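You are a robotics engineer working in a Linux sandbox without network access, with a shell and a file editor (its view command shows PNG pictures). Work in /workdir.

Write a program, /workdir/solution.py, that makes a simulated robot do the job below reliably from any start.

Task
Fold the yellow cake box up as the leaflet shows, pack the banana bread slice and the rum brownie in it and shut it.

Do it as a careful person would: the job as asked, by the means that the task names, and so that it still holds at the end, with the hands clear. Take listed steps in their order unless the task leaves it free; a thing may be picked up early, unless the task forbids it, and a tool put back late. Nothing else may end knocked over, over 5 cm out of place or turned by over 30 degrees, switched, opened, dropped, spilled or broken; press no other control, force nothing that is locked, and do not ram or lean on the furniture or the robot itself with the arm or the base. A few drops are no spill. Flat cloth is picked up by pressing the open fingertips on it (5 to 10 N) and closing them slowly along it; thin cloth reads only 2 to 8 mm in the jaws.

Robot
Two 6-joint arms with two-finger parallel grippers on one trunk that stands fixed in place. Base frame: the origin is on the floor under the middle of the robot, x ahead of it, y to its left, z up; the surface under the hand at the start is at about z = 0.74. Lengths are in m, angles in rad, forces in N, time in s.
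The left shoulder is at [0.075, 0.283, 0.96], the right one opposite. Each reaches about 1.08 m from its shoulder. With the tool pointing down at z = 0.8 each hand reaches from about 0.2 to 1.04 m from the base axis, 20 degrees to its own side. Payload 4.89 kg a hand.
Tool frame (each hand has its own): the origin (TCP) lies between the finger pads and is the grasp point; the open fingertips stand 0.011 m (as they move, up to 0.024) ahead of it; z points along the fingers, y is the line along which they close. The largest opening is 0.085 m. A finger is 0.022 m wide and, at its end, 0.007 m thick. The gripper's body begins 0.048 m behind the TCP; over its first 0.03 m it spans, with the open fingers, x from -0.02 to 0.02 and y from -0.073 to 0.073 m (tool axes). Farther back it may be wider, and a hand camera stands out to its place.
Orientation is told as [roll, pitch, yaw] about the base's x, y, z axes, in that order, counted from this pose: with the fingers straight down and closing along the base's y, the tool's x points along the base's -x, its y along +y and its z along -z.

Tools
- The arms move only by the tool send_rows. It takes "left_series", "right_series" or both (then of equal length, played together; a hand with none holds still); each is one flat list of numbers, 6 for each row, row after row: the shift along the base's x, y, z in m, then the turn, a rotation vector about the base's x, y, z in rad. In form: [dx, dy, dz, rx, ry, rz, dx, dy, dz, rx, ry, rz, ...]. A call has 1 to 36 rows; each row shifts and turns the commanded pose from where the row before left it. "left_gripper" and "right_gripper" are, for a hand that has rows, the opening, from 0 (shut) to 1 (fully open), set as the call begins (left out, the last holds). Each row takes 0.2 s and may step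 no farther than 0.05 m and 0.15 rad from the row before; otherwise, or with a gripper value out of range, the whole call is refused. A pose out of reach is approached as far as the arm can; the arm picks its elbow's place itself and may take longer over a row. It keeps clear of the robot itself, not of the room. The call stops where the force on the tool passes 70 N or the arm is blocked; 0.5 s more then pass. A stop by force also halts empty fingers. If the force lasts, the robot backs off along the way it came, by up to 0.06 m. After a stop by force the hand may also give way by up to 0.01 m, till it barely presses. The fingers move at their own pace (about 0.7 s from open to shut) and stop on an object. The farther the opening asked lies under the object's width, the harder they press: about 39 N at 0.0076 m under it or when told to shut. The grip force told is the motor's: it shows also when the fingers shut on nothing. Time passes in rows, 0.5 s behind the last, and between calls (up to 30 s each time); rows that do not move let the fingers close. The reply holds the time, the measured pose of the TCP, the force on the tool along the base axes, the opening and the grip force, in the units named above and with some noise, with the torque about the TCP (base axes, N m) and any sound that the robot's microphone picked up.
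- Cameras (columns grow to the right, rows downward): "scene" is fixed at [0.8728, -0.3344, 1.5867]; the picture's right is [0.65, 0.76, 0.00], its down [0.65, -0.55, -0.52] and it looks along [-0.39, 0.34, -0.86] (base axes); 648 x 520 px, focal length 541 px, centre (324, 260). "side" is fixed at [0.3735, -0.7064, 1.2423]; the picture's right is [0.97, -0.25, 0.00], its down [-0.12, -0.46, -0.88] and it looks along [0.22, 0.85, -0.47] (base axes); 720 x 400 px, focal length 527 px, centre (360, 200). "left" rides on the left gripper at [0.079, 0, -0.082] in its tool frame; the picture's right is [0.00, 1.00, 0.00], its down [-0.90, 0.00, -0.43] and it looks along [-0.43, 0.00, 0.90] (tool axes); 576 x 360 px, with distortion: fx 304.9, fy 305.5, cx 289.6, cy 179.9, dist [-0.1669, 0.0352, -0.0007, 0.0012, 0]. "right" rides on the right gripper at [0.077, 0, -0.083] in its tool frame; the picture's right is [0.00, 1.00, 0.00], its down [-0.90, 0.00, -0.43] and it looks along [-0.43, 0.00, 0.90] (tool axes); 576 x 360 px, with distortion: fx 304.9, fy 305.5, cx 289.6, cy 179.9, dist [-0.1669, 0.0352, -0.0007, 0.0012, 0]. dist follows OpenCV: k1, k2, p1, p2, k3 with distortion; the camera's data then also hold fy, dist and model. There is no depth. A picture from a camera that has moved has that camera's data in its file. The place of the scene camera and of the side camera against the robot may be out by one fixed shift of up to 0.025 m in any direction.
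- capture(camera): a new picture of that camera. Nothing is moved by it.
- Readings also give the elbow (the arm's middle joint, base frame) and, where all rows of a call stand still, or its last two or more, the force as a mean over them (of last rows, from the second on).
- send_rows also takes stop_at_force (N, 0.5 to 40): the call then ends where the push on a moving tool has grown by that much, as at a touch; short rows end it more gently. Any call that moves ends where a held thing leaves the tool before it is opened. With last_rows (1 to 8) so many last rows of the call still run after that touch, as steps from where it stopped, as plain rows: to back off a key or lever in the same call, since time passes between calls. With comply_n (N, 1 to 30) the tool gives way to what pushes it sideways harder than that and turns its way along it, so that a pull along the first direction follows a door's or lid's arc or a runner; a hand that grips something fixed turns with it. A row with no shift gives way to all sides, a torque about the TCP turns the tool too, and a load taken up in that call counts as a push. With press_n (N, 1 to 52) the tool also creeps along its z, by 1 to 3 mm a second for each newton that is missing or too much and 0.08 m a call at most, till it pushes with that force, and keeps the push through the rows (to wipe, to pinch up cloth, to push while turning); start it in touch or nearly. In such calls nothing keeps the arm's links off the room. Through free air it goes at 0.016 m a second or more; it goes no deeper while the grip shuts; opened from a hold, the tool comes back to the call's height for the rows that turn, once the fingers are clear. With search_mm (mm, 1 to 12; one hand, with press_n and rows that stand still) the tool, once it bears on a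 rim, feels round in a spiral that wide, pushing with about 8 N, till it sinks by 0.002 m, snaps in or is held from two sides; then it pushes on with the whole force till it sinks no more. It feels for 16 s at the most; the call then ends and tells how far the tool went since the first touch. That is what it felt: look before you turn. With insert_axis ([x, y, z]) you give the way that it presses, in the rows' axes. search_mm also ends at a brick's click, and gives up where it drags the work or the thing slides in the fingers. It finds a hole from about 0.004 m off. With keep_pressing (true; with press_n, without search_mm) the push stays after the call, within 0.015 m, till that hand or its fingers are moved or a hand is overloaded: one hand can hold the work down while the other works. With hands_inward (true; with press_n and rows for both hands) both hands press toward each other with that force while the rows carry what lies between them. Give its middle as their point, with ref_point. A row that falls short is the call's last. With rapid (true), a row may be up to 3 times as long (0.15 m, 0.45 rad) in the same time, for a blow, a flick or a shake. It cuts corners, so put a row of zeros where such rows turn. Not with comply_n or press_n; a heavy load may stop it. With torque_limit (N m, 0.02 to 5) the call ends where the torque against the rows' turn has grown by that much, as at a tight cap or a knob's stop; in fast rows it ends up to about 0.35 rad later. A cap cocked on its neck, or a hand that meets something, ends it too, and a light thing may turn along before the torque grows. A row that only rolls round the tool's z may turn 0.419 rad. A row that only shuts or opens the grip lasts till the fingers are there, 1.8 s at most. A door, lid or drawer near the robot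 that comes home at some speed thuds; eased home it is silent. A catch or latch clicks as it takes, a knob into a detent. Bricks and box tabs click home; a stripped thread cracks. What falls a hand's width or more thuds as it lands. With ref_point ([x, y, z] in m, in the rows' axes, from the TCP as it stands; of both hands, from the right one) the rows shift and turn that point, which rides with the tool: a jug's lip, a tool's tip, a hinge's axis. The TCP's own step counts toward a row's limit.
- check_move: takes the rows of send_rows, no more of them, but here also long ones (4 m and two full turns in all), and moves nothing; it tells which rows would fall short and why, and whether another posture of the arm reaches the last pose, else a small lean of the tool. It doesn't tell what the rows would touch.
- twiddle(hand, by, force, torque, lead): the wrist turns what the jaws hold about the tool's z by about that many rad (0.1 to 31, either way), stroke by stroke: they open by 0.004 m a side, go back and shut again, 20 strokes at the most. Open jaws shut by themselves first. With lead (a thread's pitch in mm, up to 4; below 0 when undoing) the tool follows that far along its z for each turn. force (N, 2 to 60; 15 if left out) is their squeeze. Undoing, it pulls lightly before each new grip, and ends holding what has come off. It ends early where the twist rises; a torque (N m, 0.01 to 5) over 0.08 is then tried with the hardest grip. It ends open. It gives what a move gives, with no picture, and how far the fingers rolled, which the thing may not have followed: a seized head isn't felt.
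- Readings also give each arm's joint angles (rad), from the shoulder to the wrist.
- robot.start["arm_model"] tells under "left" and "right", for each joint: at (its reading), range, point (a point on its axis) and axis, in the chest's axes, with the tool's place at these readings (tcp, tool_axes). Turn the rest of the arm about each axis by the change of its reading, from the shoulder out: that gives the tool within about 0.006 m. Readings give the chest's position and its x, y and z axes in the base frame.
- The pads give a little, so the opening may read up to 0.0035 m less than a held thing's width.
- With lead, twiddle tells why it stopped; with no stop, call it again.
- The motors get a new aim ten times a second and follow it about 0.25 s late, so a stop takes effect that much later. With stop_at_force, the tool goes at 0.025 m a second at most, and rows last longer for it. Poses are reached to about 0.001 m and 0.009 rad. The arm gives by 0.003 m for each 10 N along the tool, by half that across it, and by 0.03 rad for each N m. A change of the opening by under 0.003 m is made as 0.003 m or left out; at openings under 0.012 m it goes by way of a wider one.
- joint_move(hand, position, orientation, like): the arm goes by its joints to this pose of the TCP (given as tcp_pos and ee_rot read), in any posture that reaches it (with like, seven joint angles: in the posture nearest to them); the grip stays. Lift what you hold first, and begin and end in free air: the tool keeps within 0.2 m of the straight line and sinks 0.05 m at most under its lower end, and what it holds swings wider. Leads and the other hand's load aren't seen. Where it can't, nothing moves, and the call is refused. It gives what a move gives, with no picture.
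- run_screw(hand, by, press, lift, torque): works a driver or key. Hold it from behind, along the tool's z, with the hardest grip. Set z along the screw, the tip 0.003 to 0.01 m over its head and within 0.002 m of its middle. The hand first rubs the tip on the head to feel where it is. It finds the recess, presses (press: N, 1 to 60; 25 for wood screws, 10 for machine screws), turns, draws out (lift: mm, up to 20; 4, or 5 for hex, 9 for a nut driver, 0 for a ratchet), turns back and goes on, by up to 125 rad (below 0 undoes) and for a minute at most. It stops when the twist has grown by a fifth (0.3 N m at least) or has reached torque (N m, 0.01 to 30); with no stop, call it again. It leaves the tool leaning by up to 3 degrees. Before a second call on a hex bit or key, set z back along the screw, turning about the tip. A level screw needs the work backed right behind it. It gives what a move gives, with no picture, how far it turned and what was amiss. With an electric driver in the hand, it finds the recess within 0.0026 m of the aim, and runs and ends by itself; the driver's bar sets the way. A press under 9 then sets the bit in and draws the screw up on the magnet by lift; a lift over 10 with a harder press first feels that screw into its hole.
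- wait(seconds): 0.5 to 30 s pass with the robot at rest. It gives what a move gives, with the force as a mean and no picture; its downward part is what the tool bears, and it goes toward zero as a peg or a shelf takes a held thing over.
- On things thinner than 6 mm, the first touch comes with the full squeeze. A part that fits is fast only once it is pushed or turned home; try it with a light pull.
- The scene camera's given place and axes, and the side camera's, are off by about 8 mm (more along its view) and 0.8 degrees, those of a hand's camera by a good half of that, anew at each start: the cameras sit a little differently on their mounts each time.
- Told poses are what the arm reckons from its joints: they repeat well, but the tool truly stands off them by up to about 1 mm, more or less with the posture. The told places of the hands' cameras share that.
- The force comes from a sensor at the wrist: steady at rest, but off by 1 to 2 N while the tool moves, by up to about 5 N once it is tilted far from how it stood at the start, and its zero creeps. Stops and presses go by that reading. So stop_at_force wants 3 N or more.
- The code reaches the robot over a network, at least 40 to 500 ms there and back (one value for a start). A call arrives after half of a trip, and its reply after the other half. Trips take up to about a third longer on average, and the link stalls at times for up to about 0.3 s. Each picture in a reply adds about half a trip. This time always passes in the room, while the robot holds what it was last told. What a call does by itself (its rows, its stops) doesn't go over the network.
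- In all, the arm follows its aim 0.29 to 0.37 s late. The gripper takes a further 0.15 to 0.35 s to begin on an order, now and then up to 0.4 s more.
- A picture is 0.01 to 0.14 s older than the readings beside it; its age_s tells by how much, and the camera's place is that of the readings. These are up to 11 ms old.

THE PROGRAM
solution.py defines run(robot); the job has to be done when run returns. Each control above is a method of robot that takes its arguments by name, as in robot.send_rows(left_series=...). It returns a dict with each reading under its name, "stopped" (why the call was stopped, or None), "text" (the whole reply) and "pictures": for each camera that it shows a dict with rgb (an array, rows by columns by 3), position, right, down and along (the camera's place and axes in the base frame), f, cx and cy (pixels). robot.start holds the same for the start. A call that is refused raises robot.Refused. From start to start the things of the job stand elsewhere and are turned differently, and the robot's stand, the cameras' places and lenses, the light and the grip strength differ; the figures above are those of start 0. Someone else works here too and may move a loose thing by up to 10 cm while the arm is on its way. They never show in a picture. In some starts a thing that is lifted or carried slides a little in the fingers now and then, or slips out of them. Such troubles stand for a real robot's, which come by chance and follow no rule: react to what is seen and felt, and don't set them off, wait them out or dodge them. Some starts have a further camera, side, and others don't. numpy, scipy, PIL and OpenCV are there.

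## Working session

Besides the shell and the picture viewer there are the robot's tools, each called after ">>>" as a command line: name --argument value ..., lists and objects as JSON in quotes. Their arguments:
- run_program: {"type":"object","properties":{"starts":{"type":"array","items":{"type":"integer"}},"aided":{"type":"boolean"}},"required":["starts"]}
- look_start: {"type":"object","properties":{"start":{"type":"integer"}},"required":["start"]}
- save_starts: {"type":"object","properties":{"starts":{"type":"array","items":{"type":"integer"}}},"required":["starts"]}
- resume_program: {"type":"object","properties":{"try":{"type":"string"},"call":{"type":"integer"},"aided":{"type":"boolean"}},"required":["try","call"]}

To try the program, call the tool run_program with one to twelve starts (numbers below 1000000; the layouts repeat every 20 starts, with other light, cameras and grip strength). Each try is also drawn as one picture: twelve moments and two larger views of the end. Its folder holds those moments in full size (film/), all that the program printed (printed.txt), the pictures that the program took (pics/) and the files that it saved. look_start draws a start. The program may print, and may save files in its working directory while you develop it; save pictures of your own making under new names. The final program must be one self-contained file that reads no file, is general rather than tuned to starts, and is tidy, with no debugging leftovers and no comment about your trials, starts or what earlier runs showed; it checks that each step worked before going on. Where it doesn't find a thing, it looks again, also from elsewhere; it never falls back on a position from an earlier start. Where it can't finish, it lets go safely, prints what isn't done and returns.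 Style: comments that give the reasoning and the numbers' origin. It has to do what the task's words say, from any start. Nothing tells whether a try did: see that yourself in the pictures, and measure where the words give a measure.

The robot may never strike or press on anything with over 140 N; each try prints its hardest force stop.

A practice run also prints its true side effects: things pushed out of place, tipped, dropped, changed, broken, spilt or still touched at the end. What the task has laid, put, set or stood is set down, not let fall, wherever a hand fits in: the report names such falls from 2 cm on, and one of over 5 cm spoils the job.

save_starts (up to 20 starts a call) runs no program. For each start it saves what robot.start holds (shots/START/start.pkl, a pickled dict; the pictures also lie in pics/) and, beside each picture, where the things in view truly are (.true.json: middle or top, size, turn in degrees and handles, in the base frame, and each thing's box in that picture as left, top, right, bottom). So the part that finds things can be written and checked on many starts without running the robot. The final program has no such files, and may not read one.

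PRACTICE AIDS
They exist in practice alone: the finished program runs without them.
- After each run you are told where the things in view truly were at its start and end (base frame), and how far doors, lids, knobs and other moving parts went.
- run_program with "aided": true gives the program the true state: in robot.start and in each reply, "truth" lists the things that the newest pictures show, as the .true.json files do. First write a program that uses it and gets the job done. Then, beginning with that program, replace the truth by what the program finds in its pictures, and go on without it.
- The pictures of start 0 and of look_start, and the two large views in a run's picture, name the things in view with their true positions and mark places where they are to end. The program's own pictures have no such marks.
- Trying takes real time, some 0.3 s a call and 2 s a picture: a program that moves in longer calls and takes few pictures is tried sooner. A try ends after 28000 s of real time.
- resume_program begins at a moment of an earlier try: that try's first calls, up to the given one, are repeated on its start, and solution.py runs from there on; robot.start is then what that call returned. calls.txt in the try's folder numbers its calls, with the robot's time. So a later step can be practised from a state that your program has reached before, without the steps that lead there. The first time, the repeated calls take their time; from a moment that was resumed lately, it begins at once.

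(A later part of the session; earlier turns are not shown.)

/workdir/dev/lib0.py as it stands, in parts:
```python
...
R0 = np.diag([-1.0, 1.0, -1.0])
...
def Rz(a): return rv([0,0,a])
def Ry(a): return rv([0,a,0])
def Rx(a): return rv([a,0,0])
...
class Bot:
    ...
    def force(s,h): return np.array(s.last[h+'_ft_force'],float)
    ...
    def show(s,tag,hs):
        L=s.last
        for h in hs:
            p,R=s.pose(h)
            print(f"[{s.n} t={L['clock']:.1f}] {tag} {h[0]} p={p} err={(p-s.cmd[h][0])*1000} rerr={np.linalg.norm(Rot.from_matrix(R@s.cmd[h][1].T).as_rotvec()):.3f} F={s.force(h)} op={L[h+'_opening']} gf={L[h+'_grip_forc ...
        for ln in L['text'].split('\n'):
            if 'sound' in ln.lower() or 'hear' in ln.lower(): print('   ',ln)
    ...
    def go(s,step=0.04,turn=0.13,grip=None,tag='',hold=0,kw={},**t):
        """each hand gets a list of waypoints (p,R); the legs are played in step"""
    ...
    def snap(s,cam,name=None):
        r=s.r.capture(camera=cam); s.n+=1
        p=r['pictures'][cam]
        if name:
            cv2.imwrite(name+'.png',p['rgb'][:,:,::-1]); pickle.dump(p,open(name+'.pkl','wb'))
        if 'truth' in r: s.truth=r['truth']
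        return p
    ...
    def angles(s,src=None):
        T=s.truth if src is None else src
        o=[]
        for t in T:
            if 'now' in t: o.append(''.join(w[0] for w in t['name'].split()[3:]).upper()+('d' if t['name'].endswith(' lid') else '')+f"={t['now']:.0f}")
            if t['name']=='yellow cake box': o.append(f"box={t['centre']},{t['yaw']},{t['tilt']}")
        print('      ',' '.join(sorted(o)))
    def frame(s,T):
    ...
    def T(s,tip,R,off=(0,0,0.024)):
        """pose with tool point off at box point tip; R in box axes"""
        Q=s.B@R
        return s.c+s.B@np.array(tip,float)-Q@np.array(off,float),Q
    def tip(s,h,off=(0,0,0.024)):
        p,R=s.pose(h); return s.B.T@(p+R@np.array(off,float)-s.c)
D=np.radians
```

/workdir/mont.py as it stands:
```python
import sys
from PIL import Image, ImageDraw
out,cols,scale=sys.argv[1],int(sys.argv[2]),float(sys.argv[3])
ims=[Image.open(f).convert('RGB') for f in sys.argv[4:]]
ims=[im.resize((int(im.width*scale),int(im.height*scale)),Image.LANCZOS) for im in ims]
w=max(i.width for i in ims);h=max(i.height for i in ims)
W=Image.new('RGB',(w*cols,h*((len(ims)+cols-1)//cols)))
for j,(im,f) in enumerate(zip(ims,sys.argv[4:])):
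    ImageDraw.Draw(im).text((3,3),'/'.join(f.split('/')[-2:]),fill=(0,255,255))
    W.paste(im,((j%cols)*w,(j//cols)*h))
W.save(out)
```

```bash
cd /workdir; R=runs/003_start0; grep -v "joint\|elbow\|chest" $R/printed.txt | head -42 | cut -c1-200; python3 mont.py v/a.png 2 1 $R/a0.png $R/s0.png $R/a1.png $R/s1.png
```

```text
frame [0.4896 0.0011 0.74  ] -0.7171668349229052
[1 t=3.2] over l p=[0.4898 0.0403 0.8817] err=[-0.2913 -0.9893 -0.0514] rerr=0.004 F=[ 0.7 -0.4  1.2] op=0.0 gf=31.7 stop=None
[1 t=3.2] over r p=[ 0.4876 -0.1433  0.8841] err=[-0.1739  0.539   0.1   ] rerr=0.002 F=[ 0.4 -0.6  0.1] op=0.0 gf=30.9 stop=None
[2 t=4.5] near l p=[0.4901 0.0404 0.7773] err=[ 0.0087 -0.8893  0.5486] rerr=0.003 F=[0.3 0.  1.4] op=0.0 gf=31.4 stop=None
[2 t=4.5] near r p=[ 0.4876 -0.1482  0.7767] err=[-0.1113  0.6386  0.7   ] rerr=0.002 F=[-0.2  0.6 -0.4] op=0.0 gf=31.6 stop=None
[3 t=6.8] hold l p=[0.4904 0.0403 0.7663] err=[ 0.3087 -0.9893  9.5486] rerr=0.004 F=[1.  0.  2.3] op=0.0 gf=31.5 stop=stopped in row 8 (left hand): the force on the tool changed by as much as was ask
[0.0004 0.029  0.0046]
[4 t=9.2] table r p=[ 0.4872 -0.1486  0.7639] err=[-0.5113  0.2386  4.9   ] rerr=0.002 F=[-0.1  0.5 -0.2] op=0.0 gf=31.1 stop=stopped in row 9 (right hand): the force on the tool changed by as much as
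[-0.0006 -0.1498 -0.0001]
[4 t=10.3] wait l p=[0.4903 0.0404 0.7664] err=[-0.1  0.1  0.1] rerr=0.000 F=[0.3 0.  0.9] op=0.0 gf=31.3 stop=None
[4 t=10.3] wait r p=[ 0.4872 -0.1486  0.7639] err=[0. 0. 0.] rerr=0.000 F=[-0.3  0.3 -0.5] op=0.0 gf=31.7 stop=None
clock: 10.3
left_tcp_pos: [0.4903, 0.0404, 0.7664]
left_ee_rot: [-0.437, -0.003, -0.01]
left_ft_force: [0.3, 0.0, 0.9]
left_mean force: [0.12, -0.16, 1.38]
left_wrist_torque: [0.04, 0.03, -0.03]
left_opening: 0.0
left_grip_force: 31.3
right_tcp_pos: [0.4872, -0.1486, 0.7639]
right_ee_rot: [0.002, 0.0, 1.557]
right_ft_force: [-0.3, 0.3, -0.5]
right_mean force: [-0.34, 0.54, -0.41]
right_wrist_torque: [-0.05, -0.02, 0.02]
right_opening: 0.0
right_grip_force: 31.7
[5 t=11.6] up r p=[ 0.4874 -0.1486  0.7649] err=[-0.3113  0.2386 -0.2   ] rerr=0.002 F=[-0.1  1.1 -0.4] op=0.0 gf=31.4 stop=None
[-0.0004 -0.1498  0.0009]
       BW=0 FW=0 IW=-0 LBE=0 LFE=0 LS=0 Ld=-0 RBE=0 RFE=0 RS=0 WT=-0 box=[0.49, 0.001, 0.742],-91.0,0
[8 t=15.7] edge r p=[ 0.4875 -0.1341  0.7648] err=[-0.3991 -0.2602 -0.3   ] rerr=0.002 F=[-0.6  0.1  0.3] op=0.0 gf=31.0 stop=None
[-0.0004 -0.1353  0.0008]
[8 t=16.8] wait l p=[0.4903 0.0404 0.7664] err=[-0.1  0.1  0.1] rerr=0.000 F=[ 0.1 -0.3  1.4] op=0.0 gf=31.8 stop=None
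[8 t=16.8] wait r p=[ 0.4875 -0.1342  0.7648] err=[-0.3991 -0.3602 -0.3   ] rerr=0.002 F=[-0.6  0.4  0.5] op=0.0 gf=31.4 stop=None
[9 t=18.5] lift r p=[ 0.4875 -0.1331  0.7692] err=[-0.407  0.105  0.1  ] rerr=0.002 F=[-0.6  0.4 -0.6] op=0.0 gf=31.7 stop=None
[-0.0005 -0.1343  0.0052] [ 0.2 -0.2  1.4]
       BW=-0 FW=0 IW=-0 LBE=0 LFE=0 LS=0 Ld=0 RBE=0 RFE=0 RS=0 WT=-0 box=[0.49, 0.008, 0.742],-91.0,0
[10 t=20.2] lift r p=[ 0.4882 -0.1321  0.7729] err=[ 0.2804  0.105  -0.2   ] rerr=0.002 F=[ 0.4 -0.1 -0.4] op=0.0 gf=31.3 stop=None
[ 0.0002 -0.1333  0.0089] [ 0.1 -0.3  1.4]
       BW=-0 FW=0 IW=-0 LBE=0 LFE=0 LS=0 Ld=0 RBE=0 RFE=0 RS=0 WT=-0 box=[0.49, 0.008, 0.742],-91.0,0
       BW=-0 FW=0 IW=-0 LBE=0 LFE=0 LS=0 Ld=0 RBE=0 RFE=0 RS=0 WT=-0 box=[0.49, 0.008, 0.742],-91.0,0
[13 t=22.4] lift r p=[ 0.4877 -0.1308  0.7797] err=[-0.2446 -0.5948 -0.4   ] rerr=0.002 F=[-0.8  0.9 -0.8] op=0.0 gf=31.2 stop=None
[-0.0003 -0.132   0.0157] [ 0.  -0.2  1.1]
```

View /workdir/v/a.png

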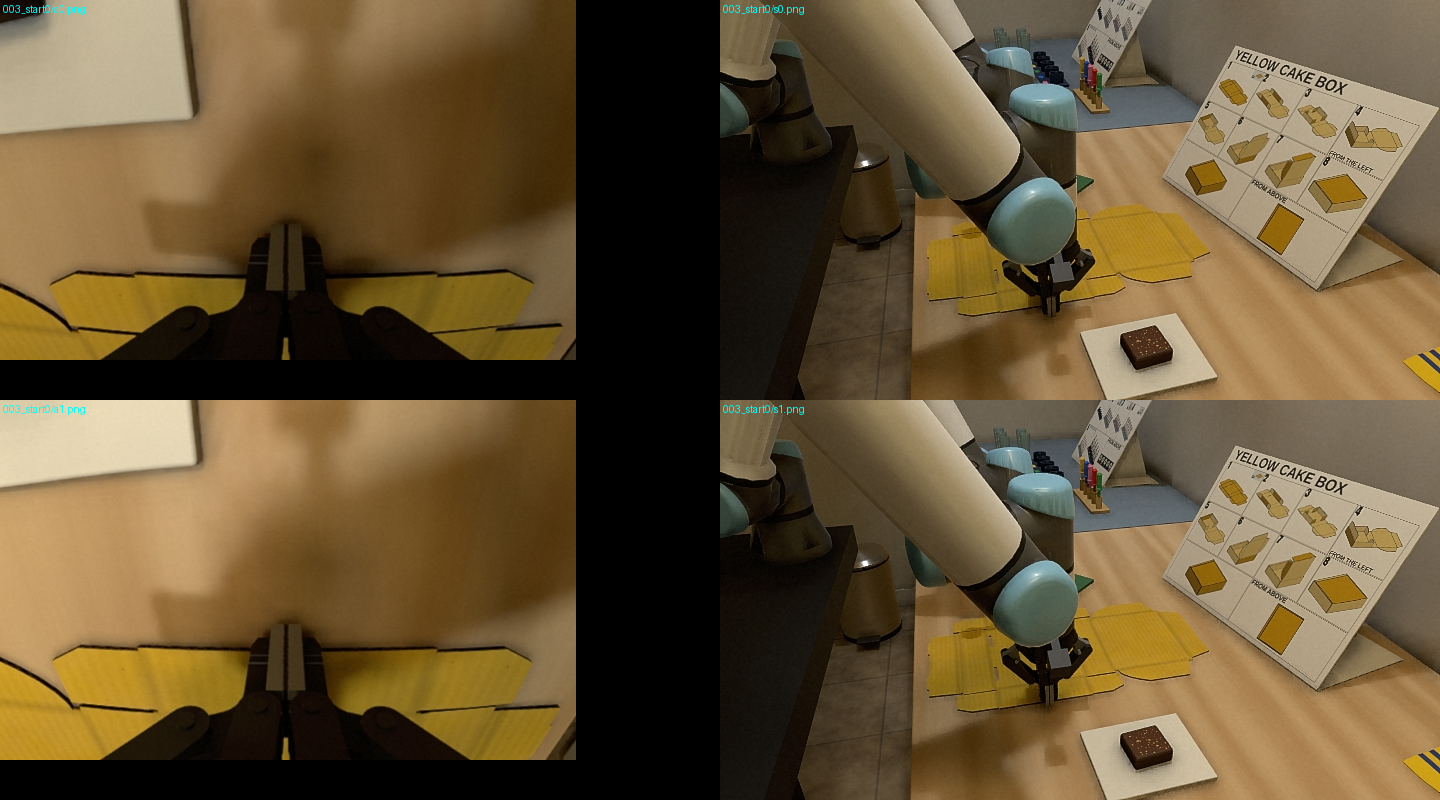

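```bash
cd /workdir; python3 - <<'E'
s=open('dev/lib0.py').read()
s=s.replace('''            print(f"[{s.n} t={L['clock']:.1f}] {tag} {h[0]} p={p} err={(p-s.cmd[h][0])*1000} rerr={np.linalg.norm(Rot.from_matrix(R@s.cmd[h][1].T).as_rotvec()):.3f} F={s.force(h)} op={L[h+'_opening']} gf={L[h+'_grip_force']} stop={L['stopped']}")''',
'''            B=getattr(s,'B',np.eye(3)); f=lambda v,d=1:'('+' '.join(f'{x:.{d}f}' for x in v)+')'
            F=np.array(L.get(h+'_mean force',L[h+'_ft_force']))
            print(f"[{s.n} {L['clock']:.0f}s] {tag} {h[0]} tip={f(s.tip(h)*1000) if hasattr(s,'B') else f(p,3)} e={f(B.T@(p-s.cmd[h][0])*1000)} r={np.linalg.norm(Rot.from_matrix(R@s.cmd[h][1].T).as_rotvec()):.2f} F={f(B.T@F)} op={L[h+'_opening']*1000:.1f}/{L[h+'_grip_force']:.0f}"+(f" STOP {L['stopped'][:90]}" if L['stopped'] else ''))''')
open('dev/lib0.py','w').write(s)
E
cat > dev/e2.py <<'E'
def run(robot):
    b=Bot(robot); b.truth=robot.start['truth']; b.frame(b.truth)
    RL=Rx(D(-25))@R0   # leaning to the left
    RR=Rz(D(90))@R0    # tool x -> -y : camera outside, looking at the box
    b.go(left=b.T([0,0.03,0.12],RL),right=b.T([0,-0.145,0.12],RR),grip={'left':0,'right':0},tag='over')
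    b.go(left=b.T([0,0.03,0.015],RL),right=b.T([0,-0.150,0.012],RR),tag='near')
    b.go(left=b.T([0,0.03,0.001],RL),step=0.003,hold=3,tag='hold')
    b.go(right=b.T([0,-0.150,0.0008],RR),hold=2,step=0.003,tag='down')
    z=0.0008
    b.snap('right'); b.snap('side'); b.angles()
    b.go(right=b.T([0,-0.142,z],RR),step=0.002,hold=3,tag='edge'); b.show('',['left']); b.angles(b.last['truth'])
    b.go(right=b.T([0,-0.1405,z],RR),step=0.002,hold=3,tag='edge'); b.show('',['left']); b.angles(b.last['truth'])
    y=-0.1405
    for k,(dy,dz) in enumerate([(0.000,0.003),(0.001,0.008),(0.003,0.015),(0.012,0.02),(0.03,0.022),(0.042,0.025)]):
        b.go(right=b.T([0,y+dy,z+dz],RR),step=0.002,hold=3,tag='lift'); b.angles(b.last['truth'])
        if k in(1,3,5): b.snap('right',f'a{k}'); b.snap('side',f's{k}')
    b.go(right=b.T([0,y,z+0.03],RR),step=0.005,hold=2,tag='back'); b.angles(b.last['truth'])
    b.snap('side','s6'); b.angles()
    b.last=robot.wait(seconds=5); b.angles(b.last['truth'])
    b.last=robot.wait(seconds=20); b.angles(b.last['truth'])
E
cat dev/lib0.py dev/e2.py > solution.py
```

```text
(no output)
```

>>> run_program --starts '[0]' --aided true

```text
start 0: the program ran to its end; ended at 57 s after 24 calls; force stops 0; side effects: cake box is still touched; picture: runs/004_start0/film.png
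truly, at the start (base frame, m): yellow cake box middle [0.49, 0.001, 0.741], turned -91.0 degrees; banana bread slice middle [0.57, 0.23, 0.757], turned 39.0 degrees; yellow cake box inside top [0.491, 0.001, 0.743], turned -91.0 degrees; rum brownie middle [0.587, -0.26, 0.758], turned -175.0 degrees; white cake board middle [0.587, -0.26, 0.744], turned -179.0 degrees; yellow cake box right side middle [0.488, -0.108, 0.741], turned to 0.0 degrees (shut 90.0, open 0.0); green cake board middle [0.57, 0.23, 0.744], turned 43.0 degrees; yellow cake box right back ear middle [0.582, -0.109, 0.741], turned to 0.0 degrees (shut 90.0, open 0.0); yellow cake box right front ear middle [0.392, -0.106, 0.741], turned to -0.0 degrees (shut 90.0, open 0.0); yellow cake box right lid wing middle [0.674, -0.1, 0.741], turned to 0.0 degrees (shut 90.0, open 0.0); green pop stick middle [0.798, 0.66, 0.8], turned -90.0 degrees; yellow cake box left lid wing middle [0.677, 0.098, 0.741], turned to 0.0 degrees (shut 90.0, open 0.0); yellow cake box left back ear middle [0.585, 0.109, 0.741], turned to 0.0 degrees (shut 90.0, open 0.0); yellow cake box back wall middle [0.584, 0.0, 0.741], turned to -0.0 degrees (shut 90.0, open 0.0); yellow cake box front wall middle [0.395, 0.002, 0.741], turned to -0.0 degrees (shut 90.0, open 0.0); yellow cake box wall top middle [0.369, 0.003, 0.741], turned to -0.0 degrees (shut 90.0, open 0.0)
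truly, at the end (base frame, m): yellow cake box middle [0.49, 0.002, 0.741], turned -91.0 degrees; banana bread slice middle [0.57, 0.23, 0.757], turned 39.0 degrees; yellow cake box inside top [0.492, 0.002, 0.743], turned -91.0 degrees; rum brownie middle [0.587, -0.26, 0.758], turned -175.0 degrees; yellow cake box right side middle [0.489, -0.108, 0.742], turned to 0.2 degrees (shut 90.0, open 0.0); yellow cake box left side middle [0.491, 0.111, 0.742], turned to 0.0 degrees (shut 90.0, open 0.0); yellow cake box back wall middle [0.584, 0.0, 0.741], turned to 0.0 degrees (shut 90.0, open 0.0); yellow cake box front wall middle [0.396, 0.003, 0.742], turned to 0.0 degrees (shut 90.0, open 0.0); yellow cake box right back ear middle [0.582, -0.109, 0.742], turned to 0.0 degrees (shut 90.0, open 0.0); yellow cake box right front ear middle [0.392, -0.106, 0.742], turned to 0.0 degrees (shut 90.0, open 0.0); yellow cake box left back ear middle [0.585, 0.109, 0.742], turned to 0.0 degrees (shut 90.0, open 0.0); yellow cake box left front ear middle [0.395, 0.112, 0.742], turned to 0.0 degrees (shut 90.0, open 0.0); yellow cake box wall top middle [0.37, 0.003, 0.742], turned to -0.0 degrees (shut 90.0, open 0.0); yellow cake box inner wall middle [0.344, 0.003, 0.742], turned to -0.0 degrees (shut 90.0, open 0.0); white cake board middle [0.587, -0.26, 0.744], turned -179.0 degrees; yellow cake box lid middle [0.673, -0.001, 0.741], turned to -0.0 degrees (shut 90.0, open 0.0)
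truly, parts that move: yellow cake box right side turns from 90 (shut) to 0 (open) degrees: 0 at the start, 0 to 0.2 on the way, 0.2 at the end; yellow cake box right back ear turns from 90 (shut) to 0 (open) degrees: 0 at the start, 0 to 0 on the way, 0 at the end; yellow cake box right front ear turns from 90 (shut) to 0 (open) degrees: -0 at the start, -0 to -0 on the way, 0 at the end; yellow cake box right lid wing turns from 90 (shut) to 0 (open) degrees: 0 at the start, 0 to 0 on the way, -0 at the end; yellow cake box left lid wing turns from 90 (shut) to 0 (open) degrees: 0 at the start, 0 to 0 on the way, 0 at the end; yellow cake box left back ear turns from 90 (shut) to 0 (open) degrees: 0 at the start, 0 to 0 on the way, 0 at the end; yellow cake box back wall turns from 90 (shut) to 0 (open) degrees: -0 at the start, -0 to -0 on the way, 0 at the end; yellow cake box front wall turns from 90 (shut) to 0 (open) degrees: -0 at the start, -0 to -0 on the way, 0 at the end
.1 -0.5) op=0.0/31
[3 7s] hold l tip=(0.1 29.2 4.0) e=(0.0 -0.8 2.9) r=0.00 F=(-1.3 0.2 8.3) op=0.0/31
[4 8s] down r tip=(-0.9 -149.5 1.3) e=(-0.8 0.5 0.5) r=0.00 F=(-0.5 0.3 -0.9) op=0.0/31
       BW=0 FW=0 IW=-0 LBE=0 LFE=0 LS=0 Ld=-0 RBE=0 RFE=0 RS=0 WT=-0 box=[0.49, 0.001, 0.741],-91.0,0
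[7 11s] edge r tip=(-0.4 -141.8 1.7) e=(-0.3 0.2 0.9) r=0.00 F=(-0.6 -2.4 -0.6) op=0.0/29
[7 11s]  l tip=(0.1 29.2 4.0) e=(0.0 -0.8 2.9) r=0.00 F=(-1.3 0.2 8.4) op=0.0/32
       BW=0 FW=0 IW=-0 LBE=0 LFE=0 LS=0 Ld=-0 RBE=0 RFE=0 RS=0 WT=-0 box=[0.49, 0.001, 0.741],-91.0,0
[8 12s] edge r tip=(-0.7 -141.4 1.7) e=(-0.6 -0.9 0.9) r=0.00 F=(-0.5 -4.2 -0.7) op=0.0/29
[8 12s]  l tip=(0.3 29.5 4.0) e=(0.2 -0.5 2.9) r=0.00 F=(-1.0 1.1 8.4) op=0.0/31
       BW=0 FW=0 IW=-0 LBE=0 LFE=0 LS=0 Ld=-0 RBE=0 RFE=0 RS=0 WT=-0 box=[0.49, 0.002, 0.741],-91.0,0
[9 14s] lift r tip=(0.0 -140.2 4.7) e=(0.1 0.3 0.9) r=0.00 F=(-0.2 0.6 -0.6) op=0.0/31
       BW=0 FW=0 IW=-0 LBE=0 LFE=0 LS=0 Ld=-0 RBE=0 RFE=0 RS=0 WT=-0 box=[0.49, 0.002, 0.741],-91.0,0
[10 16s] lift r tip=(-0.6 -139.8 9.3) e=(-0.5 -0.3 0.5) r=0.00 F=(-0.8 0.3 0.2) op=0.0/32
       BW=0 FW=0 IW=-0 LBE=0 LFE=0 LS=0 Ld=-0 RBE=0 RFE=0 RS=0 WT=-0 box=[0.49, 0.002, 0.741],-91.0,0
[13 19s] lift r tip=(-0.5 -137.4 16.3) e=(-0.5 0.1 0.5) r=0.00 F=(-0.6 -0.8 -0.6) op=0.0/32
       BW=0 FW=0 IW=-0 LBE=0 LFE=0 LS=0 Ld=-0 RBE=0 RFE=0 RS=0 WT=-0 box=[0.49, 0.002, 0.741],-91.0,0
[14 21s] lift r tip=(-0.8 -128.3 21.3) e=(-0.8 0.2 0.5) r=0.00 F=(-0.3 0.9 -0.5) op=0.0/32
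       BW=0 FW=0 IW=-0 LBE=0 LFE=0 LS=0 Ld=-0 RBE=0 RFE=0 RS=0 WT=-0 box=[0.49, 0.002, 0.741],-91.0,0
[17 25s] lift r tip=(-0.8 -110.7 23.9) e=(-0.7 -0.2 1.1) r=0.00 F=(0.1 -0.1 -0.4) op=0.0/32
       BW=0 FW=0 IW=-0 LBE=0 LFE=0 LS=0 Ld=-0 RBE=0 RFE=0 RS=0 WT=-0 box=[0.49, 0.002, 0.741],-91.0,0
[18 28s] lift r tip=(-1.1 -98.3 26.6) e=(-1.1 0.2 0.8) r=0.00 F=(0.3 0.4 -0.2) op=0.0/31
       BW=0 FW=0 IW=-0 LBE=0 LFE=0 LS=0 Ld=-0 RBE=0 RFE=0 RLW=-0 RS=0 WT=-0 box=[0.49, 0.002, 0.741],-91.0,0
[21 31s] back r tip=(-1.6 -140.8 32.2) e=(-1.5 -0.3 1.4) r=0.00 F=(-0.7 0.2 -1.1) op=0.0/31
       BW=0 FW=0 IW=-0 LBE=0 LFE=0 LS=0 Ld=-0 RBE=0 RFE=0 RS=0 WT=-0 box=[0.49, 0.002, 0.741],-91.0,0
       BW=0 FW=0 IW=-0 LBE=0 LFE=0 LS=0 Ld=-0 RBE=0 RFE=0 RS=0 WT=-0 box=[0.49, 0.002, 0.741],-91.0,0
       BW=0 FW=0 IW=-0 LBE=0 LFE=0 LS=0 Ld=-0 RBE=0 RFE=0 RS=0 WT=-0 box=[0.49, 0.002, 0.741],-91.0,0
       BW=0 FW=0 IW=-0 LBE=0 LFE=0 LS=0 Ld=-0 RBE=0 RFE=0 RS=0 WT=-0 box=[0.49, 0.002, 0.741],-91.0,0
```

```bash
cd /workdir; cat >> dev/lib0.py <<'E'
def settle(b,h,tip,R,tag='',n=1,off=(0,0,0.024),hold=3,**k):
    b.go(**{h:b.T(tip,R,off)},hold=hold,tag=tag,**k)
E
cat > dev/e2.py <<'E'
def run(robot):
    b=Bot(robot); b.truth=robot.start['truth']; b.frame(b.truth)
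    RL=Rx(D(-25))@R0   # leaning to the left
    RR=Rz(D(90))@R0    # tool x -> -y : camera outside, looking at the box
    b.go(left=b.T([0,0.03,0.12],RL),right=b.T([0,-0.145,0.12],RR),grip={'left':0,'right':0},tag='over')
    b.go(left=b.T([0,0.03,0.015],RL),right=b.T([0,-0.150,0.012],RR),tag='near')
    b.go(left=b.T([0,0.03,-0.005],RL),step=0.003,hold=3,tag='hold')
    z=-0.0003
    b.go(right=b.T([0,-0.150,z],RR),hold=2,step=0.003,tag='down')
    b.snap('side')
    for y in (-0.142,-0.140,-0.138):
        b.go(right=b.T([0,y,z],RR),step=0.002,hold=3,tag='edge'); b.show('',['left'])
    for k,(dy,dz) in enumerate([(0,0.001),(0,0.002),(0,0.003),(0,0.005),(0.001,0.008),(0.003,0.015),(0.012,0.02),(0.03,0.022),(0.040,0.025)]):
        b.go(right=b.T([0,y+dy,z+dz],RR),step=0.002,hold=3,tag='lift'); print('   RS',[t['now'] for t in b.last['truth'] if 'right side' in t['name']])
        if k in(4,8): b.snap('right',f'a{k}'); b.snap('side',f's{k}')
    b.go(right=b.T([0,y,z+0.03],RR),step=0.005,hold=2,tag='back'); b.angles(b.last['truth'])
    b.last=robot.wait(seconds=10); b.angles(b.last['truth'])
E
cat dev/lib0.py dev/e2.py > solution.py
```

```text
(no output)
```

>>> run_program --starts '[0]' --aided true

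```text
start 0: the program ran to its end; ended at 47 s after 23 calls; force stops 0; side effects: cake box is still touched; picture: runs/005_start0/film.png
truly, at the start (base frame, m): yellow cake box middle [0.49, 0.001, 0.741], turned -91.0 degrees; banana bread slice middle [0.57, 0.23, 0.757], turned 39.0 degrees; yellow cake box inside top [0.491, 0.001, 0.743], turned -91.0 degrees; rum brownie middle [0.587, -0.26, 0.758], turned -175.0 degrees; white cake board middle [0.587, -0.26, 0.744], turned -179.0 degrees; yellow cake box right side middle [0.488, -0.108, 0.741], turned to 0.0 degrees (shut 90.0, open 0.0); green cake board middle [0.57, 0.23, 0.744], turned 43.0 degrees; yellow cake box right back ear middle [0.582, -0.109, 0.741], turned to 0.0 degrees (shut 90.0, open 0.0); yellow cake box right front ear middle [0.392, -0.106, 0.741], turned to -0.0 degrees (shut 90.0, open 0.0); yellow cake box right lid wing middle [0.674, -0.1, 0.741], turned to 0.0 degrees (shut 90.0, open 0.0); green pop stick middle [0.798, 0.66, 0.8], turned -90.0 degrees; yellow cake box left lid wing middle [0.677, 0.098, 0.741], turned to 0.0 degrees (shut 90.0, open 0.0); yellow cake box left back ear middle [0.585, 0.109, 0.741], turned to 0.0 degrees (shut 90.0, open 0.0); yellow cake box back wall middle [0.584, 0.0, 0.741], turned to -0.0 degrees (shut 90.0, open 0.0); yellow cake box front wall middle [0.395, 0.002, 0.741], turned to -0.0 degrees (shut 90.0, open 0.0); yellow cake box wall top middle [0.369, 0.003, 0.741], turned to -0.0 degrees (shut 90.0, open 0.0)
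truly, at the end (base frame, m): yellow cake box middle [0.49, 0.002, 0.741], turned -91.0 degrees; banana bread slice middle [0.57, 0.23, 0.757], turned 39.0 degrees; yellow cake box inside top [0.492, 0.002, 0.743], turned -91.0 degrees; rum brownie middle [0.587, -0.26, 0.758], turned -175.0 degrees; yellow cake box right side middle [0.489, -0.107, 0.741], turned to 0.0 degrees (shut 90.0, open 0.0); yellow cake box left side middle [0.492, 0.111, 0.742], turned to 0.0 degrees (shut 90.0, open 0.0); yellow cake box front wall middle [0.396, 0.004, 0.742], turned to 0.0 degrees (shut 90.0, open 0.0); yellow cake box back wall middle [0.585, 0.001, 0.741], turned to 0.0 degrees (shut 90.0, open 0.0); yellow cake box right front ear middle [0.392, -0.105, 0.742], turned to 0.0 degrees (shut 90.0, open 0.0); yellow cake box right back ear middle [0.582, -0.108, 0.742], turned to 0.0 degrees (shut 90.0, open 0.0); yellow cake box left back ear middle [0.586, 0.11, 0.742], turned to 0.0 degrees (shut 90.0, open 0.0); yellow cake box left front ear middle [0.395, 0.113, 0.742], turned to 0.0 degrees (shut 90.0, open 0.0); yellow cake box wall top middle [0.37, 0.004, 0.742], turned to -0.0 degrees (shut 90.0, open 0.0); yellow cake box inner wall middle [0.345, 0.004, 0.742], turned to -0.0 degrees (shut 90.0, open 0.0); white cake board middle [0.587, -0.26, 0.744], turned -179.0 degrees; yellow cake box lid middle [0.674, -0.001, 0.742], turned to -0.0 degrees (shut 90.0, open 0.0)
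truly, parts that move: yellow cake box right side turns from 90 (shut) to 0 (open) degrees: 0 at the start, 0 to 9 on the way, 0 at the end; yellow cake box right back ear turns from 90 (shut) to 0 (open) degrees: 0 at the start, 0 to 0 on the way, 0 at the end; yellow cake box right front ear turns from 90 (shut) to 0 (open) degrees: -0 at the start, -0 to -0 on the way, 0 at the end; yellow cake box right lid wing turns from 90 (shut) to 0 (open) degrees: 0 at the start, 0 to 0 on the way, 0 at the end; yellow cake box left lid wing turns from 90 (shut) to 0 (open) degrees: 0 at the start, 0 to 0 on the way, 0 at the end; yellow cake box left back ear turns from 90 (shut) to 0 (open) degrees: 0 at the start, 0 to 0 on the way, 0 at the end; yellow cake box back wall turns from 90 (shut) to 0 (open) degrees: -0 at the start, -0 to -0 on the way, 0 at the end; yellow cake box front wall turns from 90 (shut) to 0 (open) degrees: -0 at the start, -0 to -0 on the way, 0 at the end
frame [0.4896 0.0011 0.74  ] -0.7171668349229052
[1 3s] over l tip=(0.1 29.1 120.2) e=(0.0 -0.9 0.2) r=0.00 F=(1.3 0.2 1.8) op=0.0/32
[1 3s] over r tip=(-0.4 -143.8 119.9) e=(-0.4 1.2 -0.1) r=0.00 F=(-0.1 0.6 0.0) op=0.0/31
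[2 4s] near l tip=(-0.1 29.6 15.0) e=(-0.1 -0.4 0.0) r=0.00 F=(0.4 -0.6 1.1) op=0.0/32
[2 4s] near r tip=(-0.4 -149.6 12.6) e=(-0.3 0.4 0.6) r=0.00 F=(-0.1 0.1 -0.5) op=0.0/31
[3 7s] hold l tip=(-0.0 29.1 3.2) e=(-0.1 -0.7 8.1) r=0.01 F=(-5.2 0.9 23.4) op=0.0/31
[4 9s] down r tip=(-0.2 -149.5 0.5) e=(-0.2 0.5 0.8) r=0.00 F=(-0.2 -0.4 -0.4) op=0.0/31
[6 11s] edge r tip=(-0.7 -142.1 0.2) e=(-0.6 -0.1 0.5) r=0.00 F=(-0.9 -1.8 -0.2) op=0.0/29
[6 11s]  l tip=(0.1 29.1 3.2) e=(0.0 -0.7 8.1) r=0.01 F=(-4.8 0.6 23.5) op=0.0/32
[7 13s] edge r tip=(-0.6 -142.0 0.3) e=(-0.5 -1.9 0.6) r=0.01 F=(-0.7 -7.4 0.2) op=0.0/29
[7 13s]  l tip=(0.2 29.2 3.2) e=(0.1 -0.7 8.1) r=0.01 F=(-4.7 1.0 23.5) op=0.0/31
[8 14s] edge r tip=(-0.5 -141.1 0.4) e=(-0.5 -2.9 0.7) r=0.01 F=(-0.0 -11.5 0.3) op=0.0/29
[8 14s]  l tip=(0.4 30.5 3.4) e=(0.3 0.6 8.3) r=0.01 F=(-4.4 3.3 23.6) op=0.0/31
[9 16s] lift r tip=(-0.6 -141.2 0.7) e=(-0.5 -2.9 0.0) r=0.01 F=(-0.0 -11.2 -0.4) op=0.0/29
   RS [0.8]
[10 17s] lift r tip=(-0.7 -140.9 1.6) e=(-0.6 -2.6 -0.1) r=0.01 F=(-0.1 -11.1 -0.4) op=0.0/29
   RS [1.7]
[11 19s] lift r tip=(-0.5 -140.8 2.3) e=(-0.5 -2.6 -0.4) r=0.01 F=(0.8 -8.7 -0.5) op=0.0/29
   RS [2.8]
[12 20s] lift r tip=(-0.5 -140.5 4.8) e=(-0.5 -2.3 0.1) r=0.01 F=(2.1 -8.1 -1.2) op=0.0/29
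   RS [6.0]
[13 22s] lift r tip=(-0.5 -140.0 7.3) e=(-0.4 -2.8 -0.4) r=0.01 F=(-0.2 -9.5 -2.1) op=0.0/29
   RS [9.0]
[16 24s] lift r tip=(-1.2 -134.4 15.5) e=(-1.1 0.6 0.8) r=0.00 F=(-0.6 0.3 -0.7) op=0.0/31
   RS [0.0]
[17 27s] lift r tip=(-1.1 -125.8 20.0) e=(-1.0 0.2 0.3) r=0.00 F=(-0.3 0.1 -0.6) op=0.0/32
   RS [0.0]
[18 30s] lift r tip=(-1.1 -107.8 22.8) e=(-1.0 0.2 1.1) r=0.00 F=(0.3 -0.3 -0.2) op=0.0/32
   RS [0.0]
[19 33s] lift r tip=(-1.3 -97.8 25.1) e=(-1.3 0.2 0.4) r=0.00 F=(0.3 0.4 -0.7) op=0.0/32
   RS [0.0]
[22 36s] back r tip=(-1.6 -137.1 30.4) e=(-1.6 0.9 0.7) r=0.00 F=(-0.1 1.1 -0.6) op=0.0/31
       BW=0 FW=0 IW=-0 LBE=0 LFE=0 LS=0 Ld=-0 RBE=0 RFE=0 RS=0 WT=-0 box=[0.49, 0.002, 0.741],-91.0,0
       BW=0 FW=0 IW=-0 LBE=0 LFE=0 LS=0 Ld=-0 RBE=0 RFE=0 RS=0 WT=-0 box=[0.49, 0.002, 0.741],-91.0,0
```

```bash
cd /workdir; cat >> dev/lib0.py <<'E'
def now(b,n):
    v=[t['now'] for t in b.last['truth'] if t['name']=='yellow cake box '+n]
    return v[0] if v else float('nan')
def mf(b,h): return b.B.T@np.array(b.last.get(h+'_mean force',b.last[h+'_ft_force']))
E
cat > dev/e2.py <<'E'
def run(robot):
    b=Bot(robot); b.truth=robot.start['truth']; b.frame(b.truth)
    RL=Rx(D(-25))@Rz(D(-90))@R0   # leaning to the left
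    RR=Rz(D(90))@R0    # tool x -> -y : camera outside, looking at the box
    b.go(left=b.T([0,0.03,0.12],RL),right=b.T([0,-0.145,0.12],RR),grip={'left':0,'right':0},tag='over')
    b.go(left=b.T([0,0.03,0.015],RL),right=b.T([0,-0.150,0.012],RR),tag='near')
    b.go(left=b.T([0,0.03,-0.005],RL),step=0.003,hold=3,tag='hold')
    z=-0.0003
    b.go(right=b.T([0,-0.150,z],RR),hold=4,step=0.003,tag='down'); F0=mf(b,'right')
    b.snap('side')
    off=(-0.011,0,0.024)
    L=0.0445-0.005
    b.show=lambda *a:None
    for th in [0,2,4,6,8,10,12,14,16,18,20,23,26,30,35,40,45]:
        t=D(th); 
        b.go(right=b.T([0,-0.0865-L*np.cos(t),z+0.0455*np.sin(t)],RR,off),step=0.002,hold=4,tag='lift')
        F=-(mf(b,'right')-F0); a=D(now(b,'right side'))
        print(th,'RS',now(b,'right side'),'tip',b.tip('right',off)*1000,'F',F,'rad %.1f tan %.1f'%(F[1]*np.cos(a)-F[2]*np.sin(a),F[1]*np.sin(a)+F[2]*np.cos(a)),'L',b.force('left'),b.last['truth'][0]['centre'])
        if th>10 and a<0.02: break
    b.snap('side','s1')
    b.go(right=b.T([0,-0.16,0.04],RR),step=0.005,hold=2,tag='back'); b.angles(b.last['truth'])
    b.last=robot.wait(seconds=10); b.angles(b.last['truth'])
E
cat dev/lib0.py dev/e2.py > solution.py
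```

```text
(no output)
```

>>> run_program --starts '[0]' --aided true

```text
start 0: the program ran to its end; ended at 42 s after 18 calls; force stops 0; side effects: cake box is still touched; picture: runs/006_start0/film.png
truly, at the start (base frame, m): yellow cake box middle [0.49, 0.001, 0.741], turned -91.0 degrees; banana bread slice middle [0.57, 0.23, 0.757], turned 39.0 degrees; yellow cake box inside top [0.491, 0.001, 0.743], turned -91.0 degrees; rum brownie middle [0.587, -0.26, 0.758], turned -175.0 degrees; white cake board middle [0.587, -0.26, 0.744], turned -179.0 degrees; yellow cake box right side middle [0.488, -0.108, 0.741], turned to 0.0 degrees (shut 90.0, open 0.0); green cake board middle [0.57, 0.23, 0.744], turned 43.0 degrees; yellow cake box right back ear middle [0.582, -0.109, 0.741], turned to 0.0 degrees (shut 90.0, open 0.0); yellow cake box right front ear middle [0.392, -0.106, 0.741], turned to -0.0 degrees (shut 90.0, open 0.0); yellow cake box right lid wing middle [0.674, -0.1, 0.741], turned to 0.0 degrees (shut 90.0, open 0.0); green pop stick middle [0.798, 0.66, 0.8], turned -90.0 degrees; yellow cake box left lid wing middle [0.677, 0.098, 0.741], turned to 0.0 degrees (shut 90.0, open 0.0); yellow cake box left back ear middle [0.585, 0.109, 0.741], turned to 0.0 degrees (shut 90.0, open 0.0); yellow cake box back wall middle [0.584, 0.0, 0.741], turned to -0.0 degrees (shut 90.0, open 0.0); yellow cake box front wall middle [0.395, 0.002, 0.741], turned to -0.0 degrees (shut 90.0, open 0.0); yellow cake box wall top middle [0.369, 0.003, 0.741], turned to -0.0 degrees (shut 90.0, open 0.0)
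truly, at the end (base frame, m): yellow cake box middle [0.491, 0.002, 0.741], turned -91.0 degrees; banana bread slice middle [0.57, 0.23, 0.757], turned 39.0 degrees; yellow cake box inside top [0.492, 0.002, 0.743], turned -91.0 degrees; rum brownie middle [0.587, -0.26, 0.758], turned -175.0 degrees; yellow cake box left side middle [0.492, 0.111, 0.741], turned to 0.0 degrees (shut 90.0, open 0.0); yellow cake box right side middle [0.489, -0.107, 0.742], turned to 0.0 degrees (shut 90.0, open 0.0); yellow cake box front wall middle [0.396, 0.003, 0.742], turned to 0.0 degrees (shut 90.0, open 0.0); yellow cake box back wall middle [0.585, 0.001, 0.741], turned to 0.0 degrees (shut 90.0, open 0.0); yellow cake box left back ear middle [0.586, 0.11, 0.742], turned to 0.0 degrees (shut 90.0, open 0.0); yellow cake box left front ear middle [0.396, 0.112, 0.742], turned to -0.0 degrees (shut 90.0, open 0.0); yellow cake box right back ear middle [0.583, -0.108, 0.742], turned to 0.0 degrees (shut 90.0, open 0.0); yellow cake box right front ear middle [0.392, -0.106, 0.742], turned to 0.0 degrees (shut 90.0, open 0.0); yellow cake box wall top middle [0.371, 0.004, 0.742], turned to -0.0 degrees (shut 90.0, open 0.0); yellow cake box inner wall middle [0.345, 0.004, 0.742], turned to -0.0 degrees (shut 90.0, open 0.0); white cake board middle [0.587, -0.26, 0.744], turned -179.0 degrees; yellow cake box lid middle [0.674, -0.001, 0.742], turned to -0.0 degrees (shut 90.0, open 0.0)
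truly, parts that move: yellow cake box right side turns from 90 (shut) to 0 (open) degrees: 0 at the start, 0 to 11.9 on the way, 0 at the end; yellow cake box right back ear turns from 90 (shut) to 0 (open) degrees: 0 at the start, 0 to 0 on the way, 0 at the end; yellow cake box right front ear turns from 90 (shut) to 0 (open) degrees: -0 at the start, -0 to -0 on the way, 0 at the end; yellow cake box right lid wing turns from 90 (shut) to 0 (open) degrees: 0 at the start, 0 to 0 on the way, 0 at the end; yellow cake box left lid wing turns from 90 (shut) to 0 (open) degrees: 0 at the start, 0 to 0 on the way, 0 at the end; yellow cake box left back ear turns from 90 (shut) to 0 (open) degrees: 0 at the start, 0 to 0 on the way, 0 at the end; yellow cake box back wall turns from 90 (shut) to 0 (open) degrees: -0 at the start, -0 to -0 on the way, 0 at the end; yellow cake box front wall turns from 90 (shut) to 0 (open) degrees: -0 at the start, -0 to -0 on the way, 0 at the end
frame [0.4896 0.0011 0.74  ] -0.7171668349229052
[1 3s] over l tip=(-1.1 29.8 119.9) e=(-1.2 -0.2 -0.1) r=0.01 F=(0.3 0.3 1.0) op=0.0/32
[1 3s] over r tip=(-0.2 -145.3 119.4) e=(-0.2 -0.4 -0.6) r=0.00 F=(0.4 0.5 0.1) op=0.0/31
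[2 5s] near l tip=(-0.4 30.4 14.9) e=(-0.4 0.4 -0.2) r=0.00 F=(0.9 -0.5 1.1) op=0.0/32
[2 5s] near r tip=(-0.6 -150.6 10.9) e=(-0.6 -0.7 -1.1) r=0.00 F=(-0.2 0.9 -1.1) op=0.0/31
[3 7s] hold l tip=(-0.5 30.5 6.9) e=(-0.6 0.6 11.8) r=0.01 F=(-6.9 1.4 32.5) op=0.0/29
[4 10s] down r tip=(-0.7 -150.3 0.0) e=(-0.7 -0.4 0.3) r=0.00 F=(-0.1 -0.1 1.6) op=0.0/31
0 RS -0.0 tip [  -1.1552 -130.8648   -0.2302] F [-0.0544 15.5305 -2.34  ] rad 15.5 tan -2.3 L [-5.8  2.5 32.5] [0.49, 0.001, 0.741]
2 RS 0.0 tip [  -1.0259 -130.714    -0.2088] F [ 1.0254 13.9539  0.18  ] rad 14.0 tan 0.2 L [-5.3  3.  32.6] [0.49, 0.002, 0.741]
4 RS 1.6 tip [  -0.9082 -130.461     1.1697] F [ 0.088  12.9421  2.    ] rad 12.9 tan 2.4 L [-5.8  3.2 32.9] [0.49, 0.002, 0.741]
6 RS 4.0 tip [  -1.0626 -130.2154    3.0912] F [-0.9602 10.3988  2.83  ] rad 10.2 tan 3.5 L [-5.8  3.8 32.5] [0.49, 0.002, 0.741]
8 RS 5.5 tip [  -0.812  -130.1598    3.9697] F [-0.1807 12.0387  2.47  ] rad 11.7 tan 3.6 L [-5.7  3.8 32.5] [0.49, 0.002, 0.741]
10 RS 7.7 tip [  -0.8689 -129.7129    5.9912] F [-2.5276 10.1792  3.41  ] rad 9.6 tan 4.7 L [-5.4  4.2 32.3] [0.49, 0.002, 0.741]
12 RS 9.1 tip [  -0.9739 -129.3142    6.9912] F [-1.6383  9.4402  3.59  ] rad 8.8 tan 5.0 L [-5.2  4.1 32.7] [0.49, 0.002, 0.741]
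14 RS 11.9 tip [  -0.8777 -129.0129    9.2912] F [-1.0767 10.9174  3.95  ] rad 9.9 tan 6.1 L [-4.8  4.3 32.5] [0.49, 0.002, 0.741]
16 RS 11.8 tip [  -1.1869 -128.8636   10.2698] F [-0.3799 11.9762  3.23  ] rad 11.1 tan 5.6 L [-4.9  4.6 32.1] [0.49, 0.002, 0.741]
18 RS 0.0 tip [  -0.952  -124.5007   13.3332] F [ 0.1615 -0.118   2.22  ] rad -0.1 tan 2.2 L [-4.6  4.1 32. ] [0.491, 0.002, 0.741]
       BW=0 FW=0 IW=-0 LBE=0 LFE=-0 LS=0 Ld=-0 RBE=0 RFE=0 RS=0 WT=-0 box=[0.491, 0.002, 0.741],-91.0,0
       BW=0 FW=0 IW=-0 LBE=0 LFE=-0 LS=0 Ld=-0 RBE=0 RFE=0 RS=0 WT=-0 box=[0.491, 0.002, 0.741],-91.0,0
```

```bash
cd /workdir; cat >> dev/lib0.py <<'E'
def ztip(w): return 0.024-0.05685+np.sqrt(0.05715**2-(w/2-0.0059)**2)
E
cat > dev/e2.py <<'E'
def run(robot):
    b=Bot(robot); b.truth=robot.start['truth']; b.frame(b.truth)
    RL=Rx(D(-25))@Rz(D(-90))@R0   # leaning to the left
    RR=Rz(D(90))@R0    # tool x -> -y : camera outside, looking at the box
    w=0.05; zt=ztip(w); s=w/2+0.0033
    A=(-0.011,s,zt); Bf=(-0.011,-s,zt)
    ori=lambda al,ro,ya: Rx(D(al))@Ry(D(ro))@Rz(D(ya))@RR
    b.go(left=b.T([0,0.03,0.12],RL),right=b.T([-0.04,-0.14,0.12],ori(0,0,-4),A),grip={'left':0,'right':w/0.085},tag='over')
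    b.go(left=b.T([0,0.03,0.015],RL),right=b.T([-0.04,-0.138,0.012],ori(0,0,-4),A),hold=3,tag='near'); F0=mf(b,'right')
    b.go(left=b.T([0,0.03,-0.003],RL),step=0.003,hold=3,tag='hold')
    z=0.0003
    b.go(right=b.T([-0.04,-0.138,z],ori(0,0,-4),A),hold=4,step=0.003,tag='down')
    b.snap('side')
    b.show=lambda *a:None
    def rep(tag):
        F=-(mf(b,'right')-F0); a=D(now(b,'right side'))
        print(tag,'RS',now(b,'right side'),'A',(b.tip('right',A)*1000).round(1),'B',(b.tip('right',Bf)*1000).round(1),'F',F.round(1),'rad %.1f tan %.1f'%(F[1]*np.cos(a)-F[2]*np.sin(a),F[1]*np.sin(a)+F[2]*np.cos(a)),b.last['truth'][0]['centre'],b.last['truth'][0]['tilt'])
    def mv(tag,tip,o,off,step=0.002):
        b.go(right=b.T(tip,ori(*o),off),step=step,turn=0.03 if step<0.003 else 0.1,hold=4); rep(tag)
    mv('push',[-0.04,-0.128,z],(0,0,-4),A)
    mv('roll',[-0.04,-0.128,z+0.005],(0,5,-4),A)
    mv('yaw',[-0.04,-0.128,z+0.005],(0,5,0),A)
    xb=-0.04+2*s
    mv('yaw',[xb,-0.128,z],(0,5,3),Bf)
    for th,h,al in [(12,0.004,5),(18,0.005,12),(25,0.006,20),(35,0.008,20),(45,0.010,20)]:
        t=D(th); e=np.array([xb,-0.0865-0.0435*np.cos(t),0.0455*np.sin(t)])
        mv(f'arc{th}',e+h*np.array([0,np.sin(D(al)),-np.cos(D(al))]),(al,5*max(0,1-th/25),3*max(0,1-th/35)),Bf)
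    mv('rel',[xb,-0.135,0.004],(0,0,0),Bf,0.004)
    for th in (60,90,105,120,135):
        t=D(th); r=0.034
        P=lambda t:[xb,-0.0865-r*np.cos(t)-0.0015*np.sin(t),0.0015+r*np.sin(t)-0.0015*np.cos(t)]
        if th==60: b.go(right=b.T([xb,-0.125,0.012],ori(15,0,0),Bf),step=0.004); mv('60',[xb,-0.104,0.028],(15,0,0),Bf,0.004)
        else: b.go(right=b.T(P(D(90)),ori(5,0,0),Bf),step=0.004); mv(f'{th}',P(t),(5,0,0),Bf,0.004)
        if th==120: b.snap('side','s120')
        mv('rel',[xb,-0.135,0.02],(10,0,0),Bf,0.005)
    b.snap('side','s1')
    for k in (2,10,30): b.last=robot.wait(seconds=k); rep('wait')
E
cat dev/lib0.py dev/e2.py > solution.py
```

```text
(no output)
```

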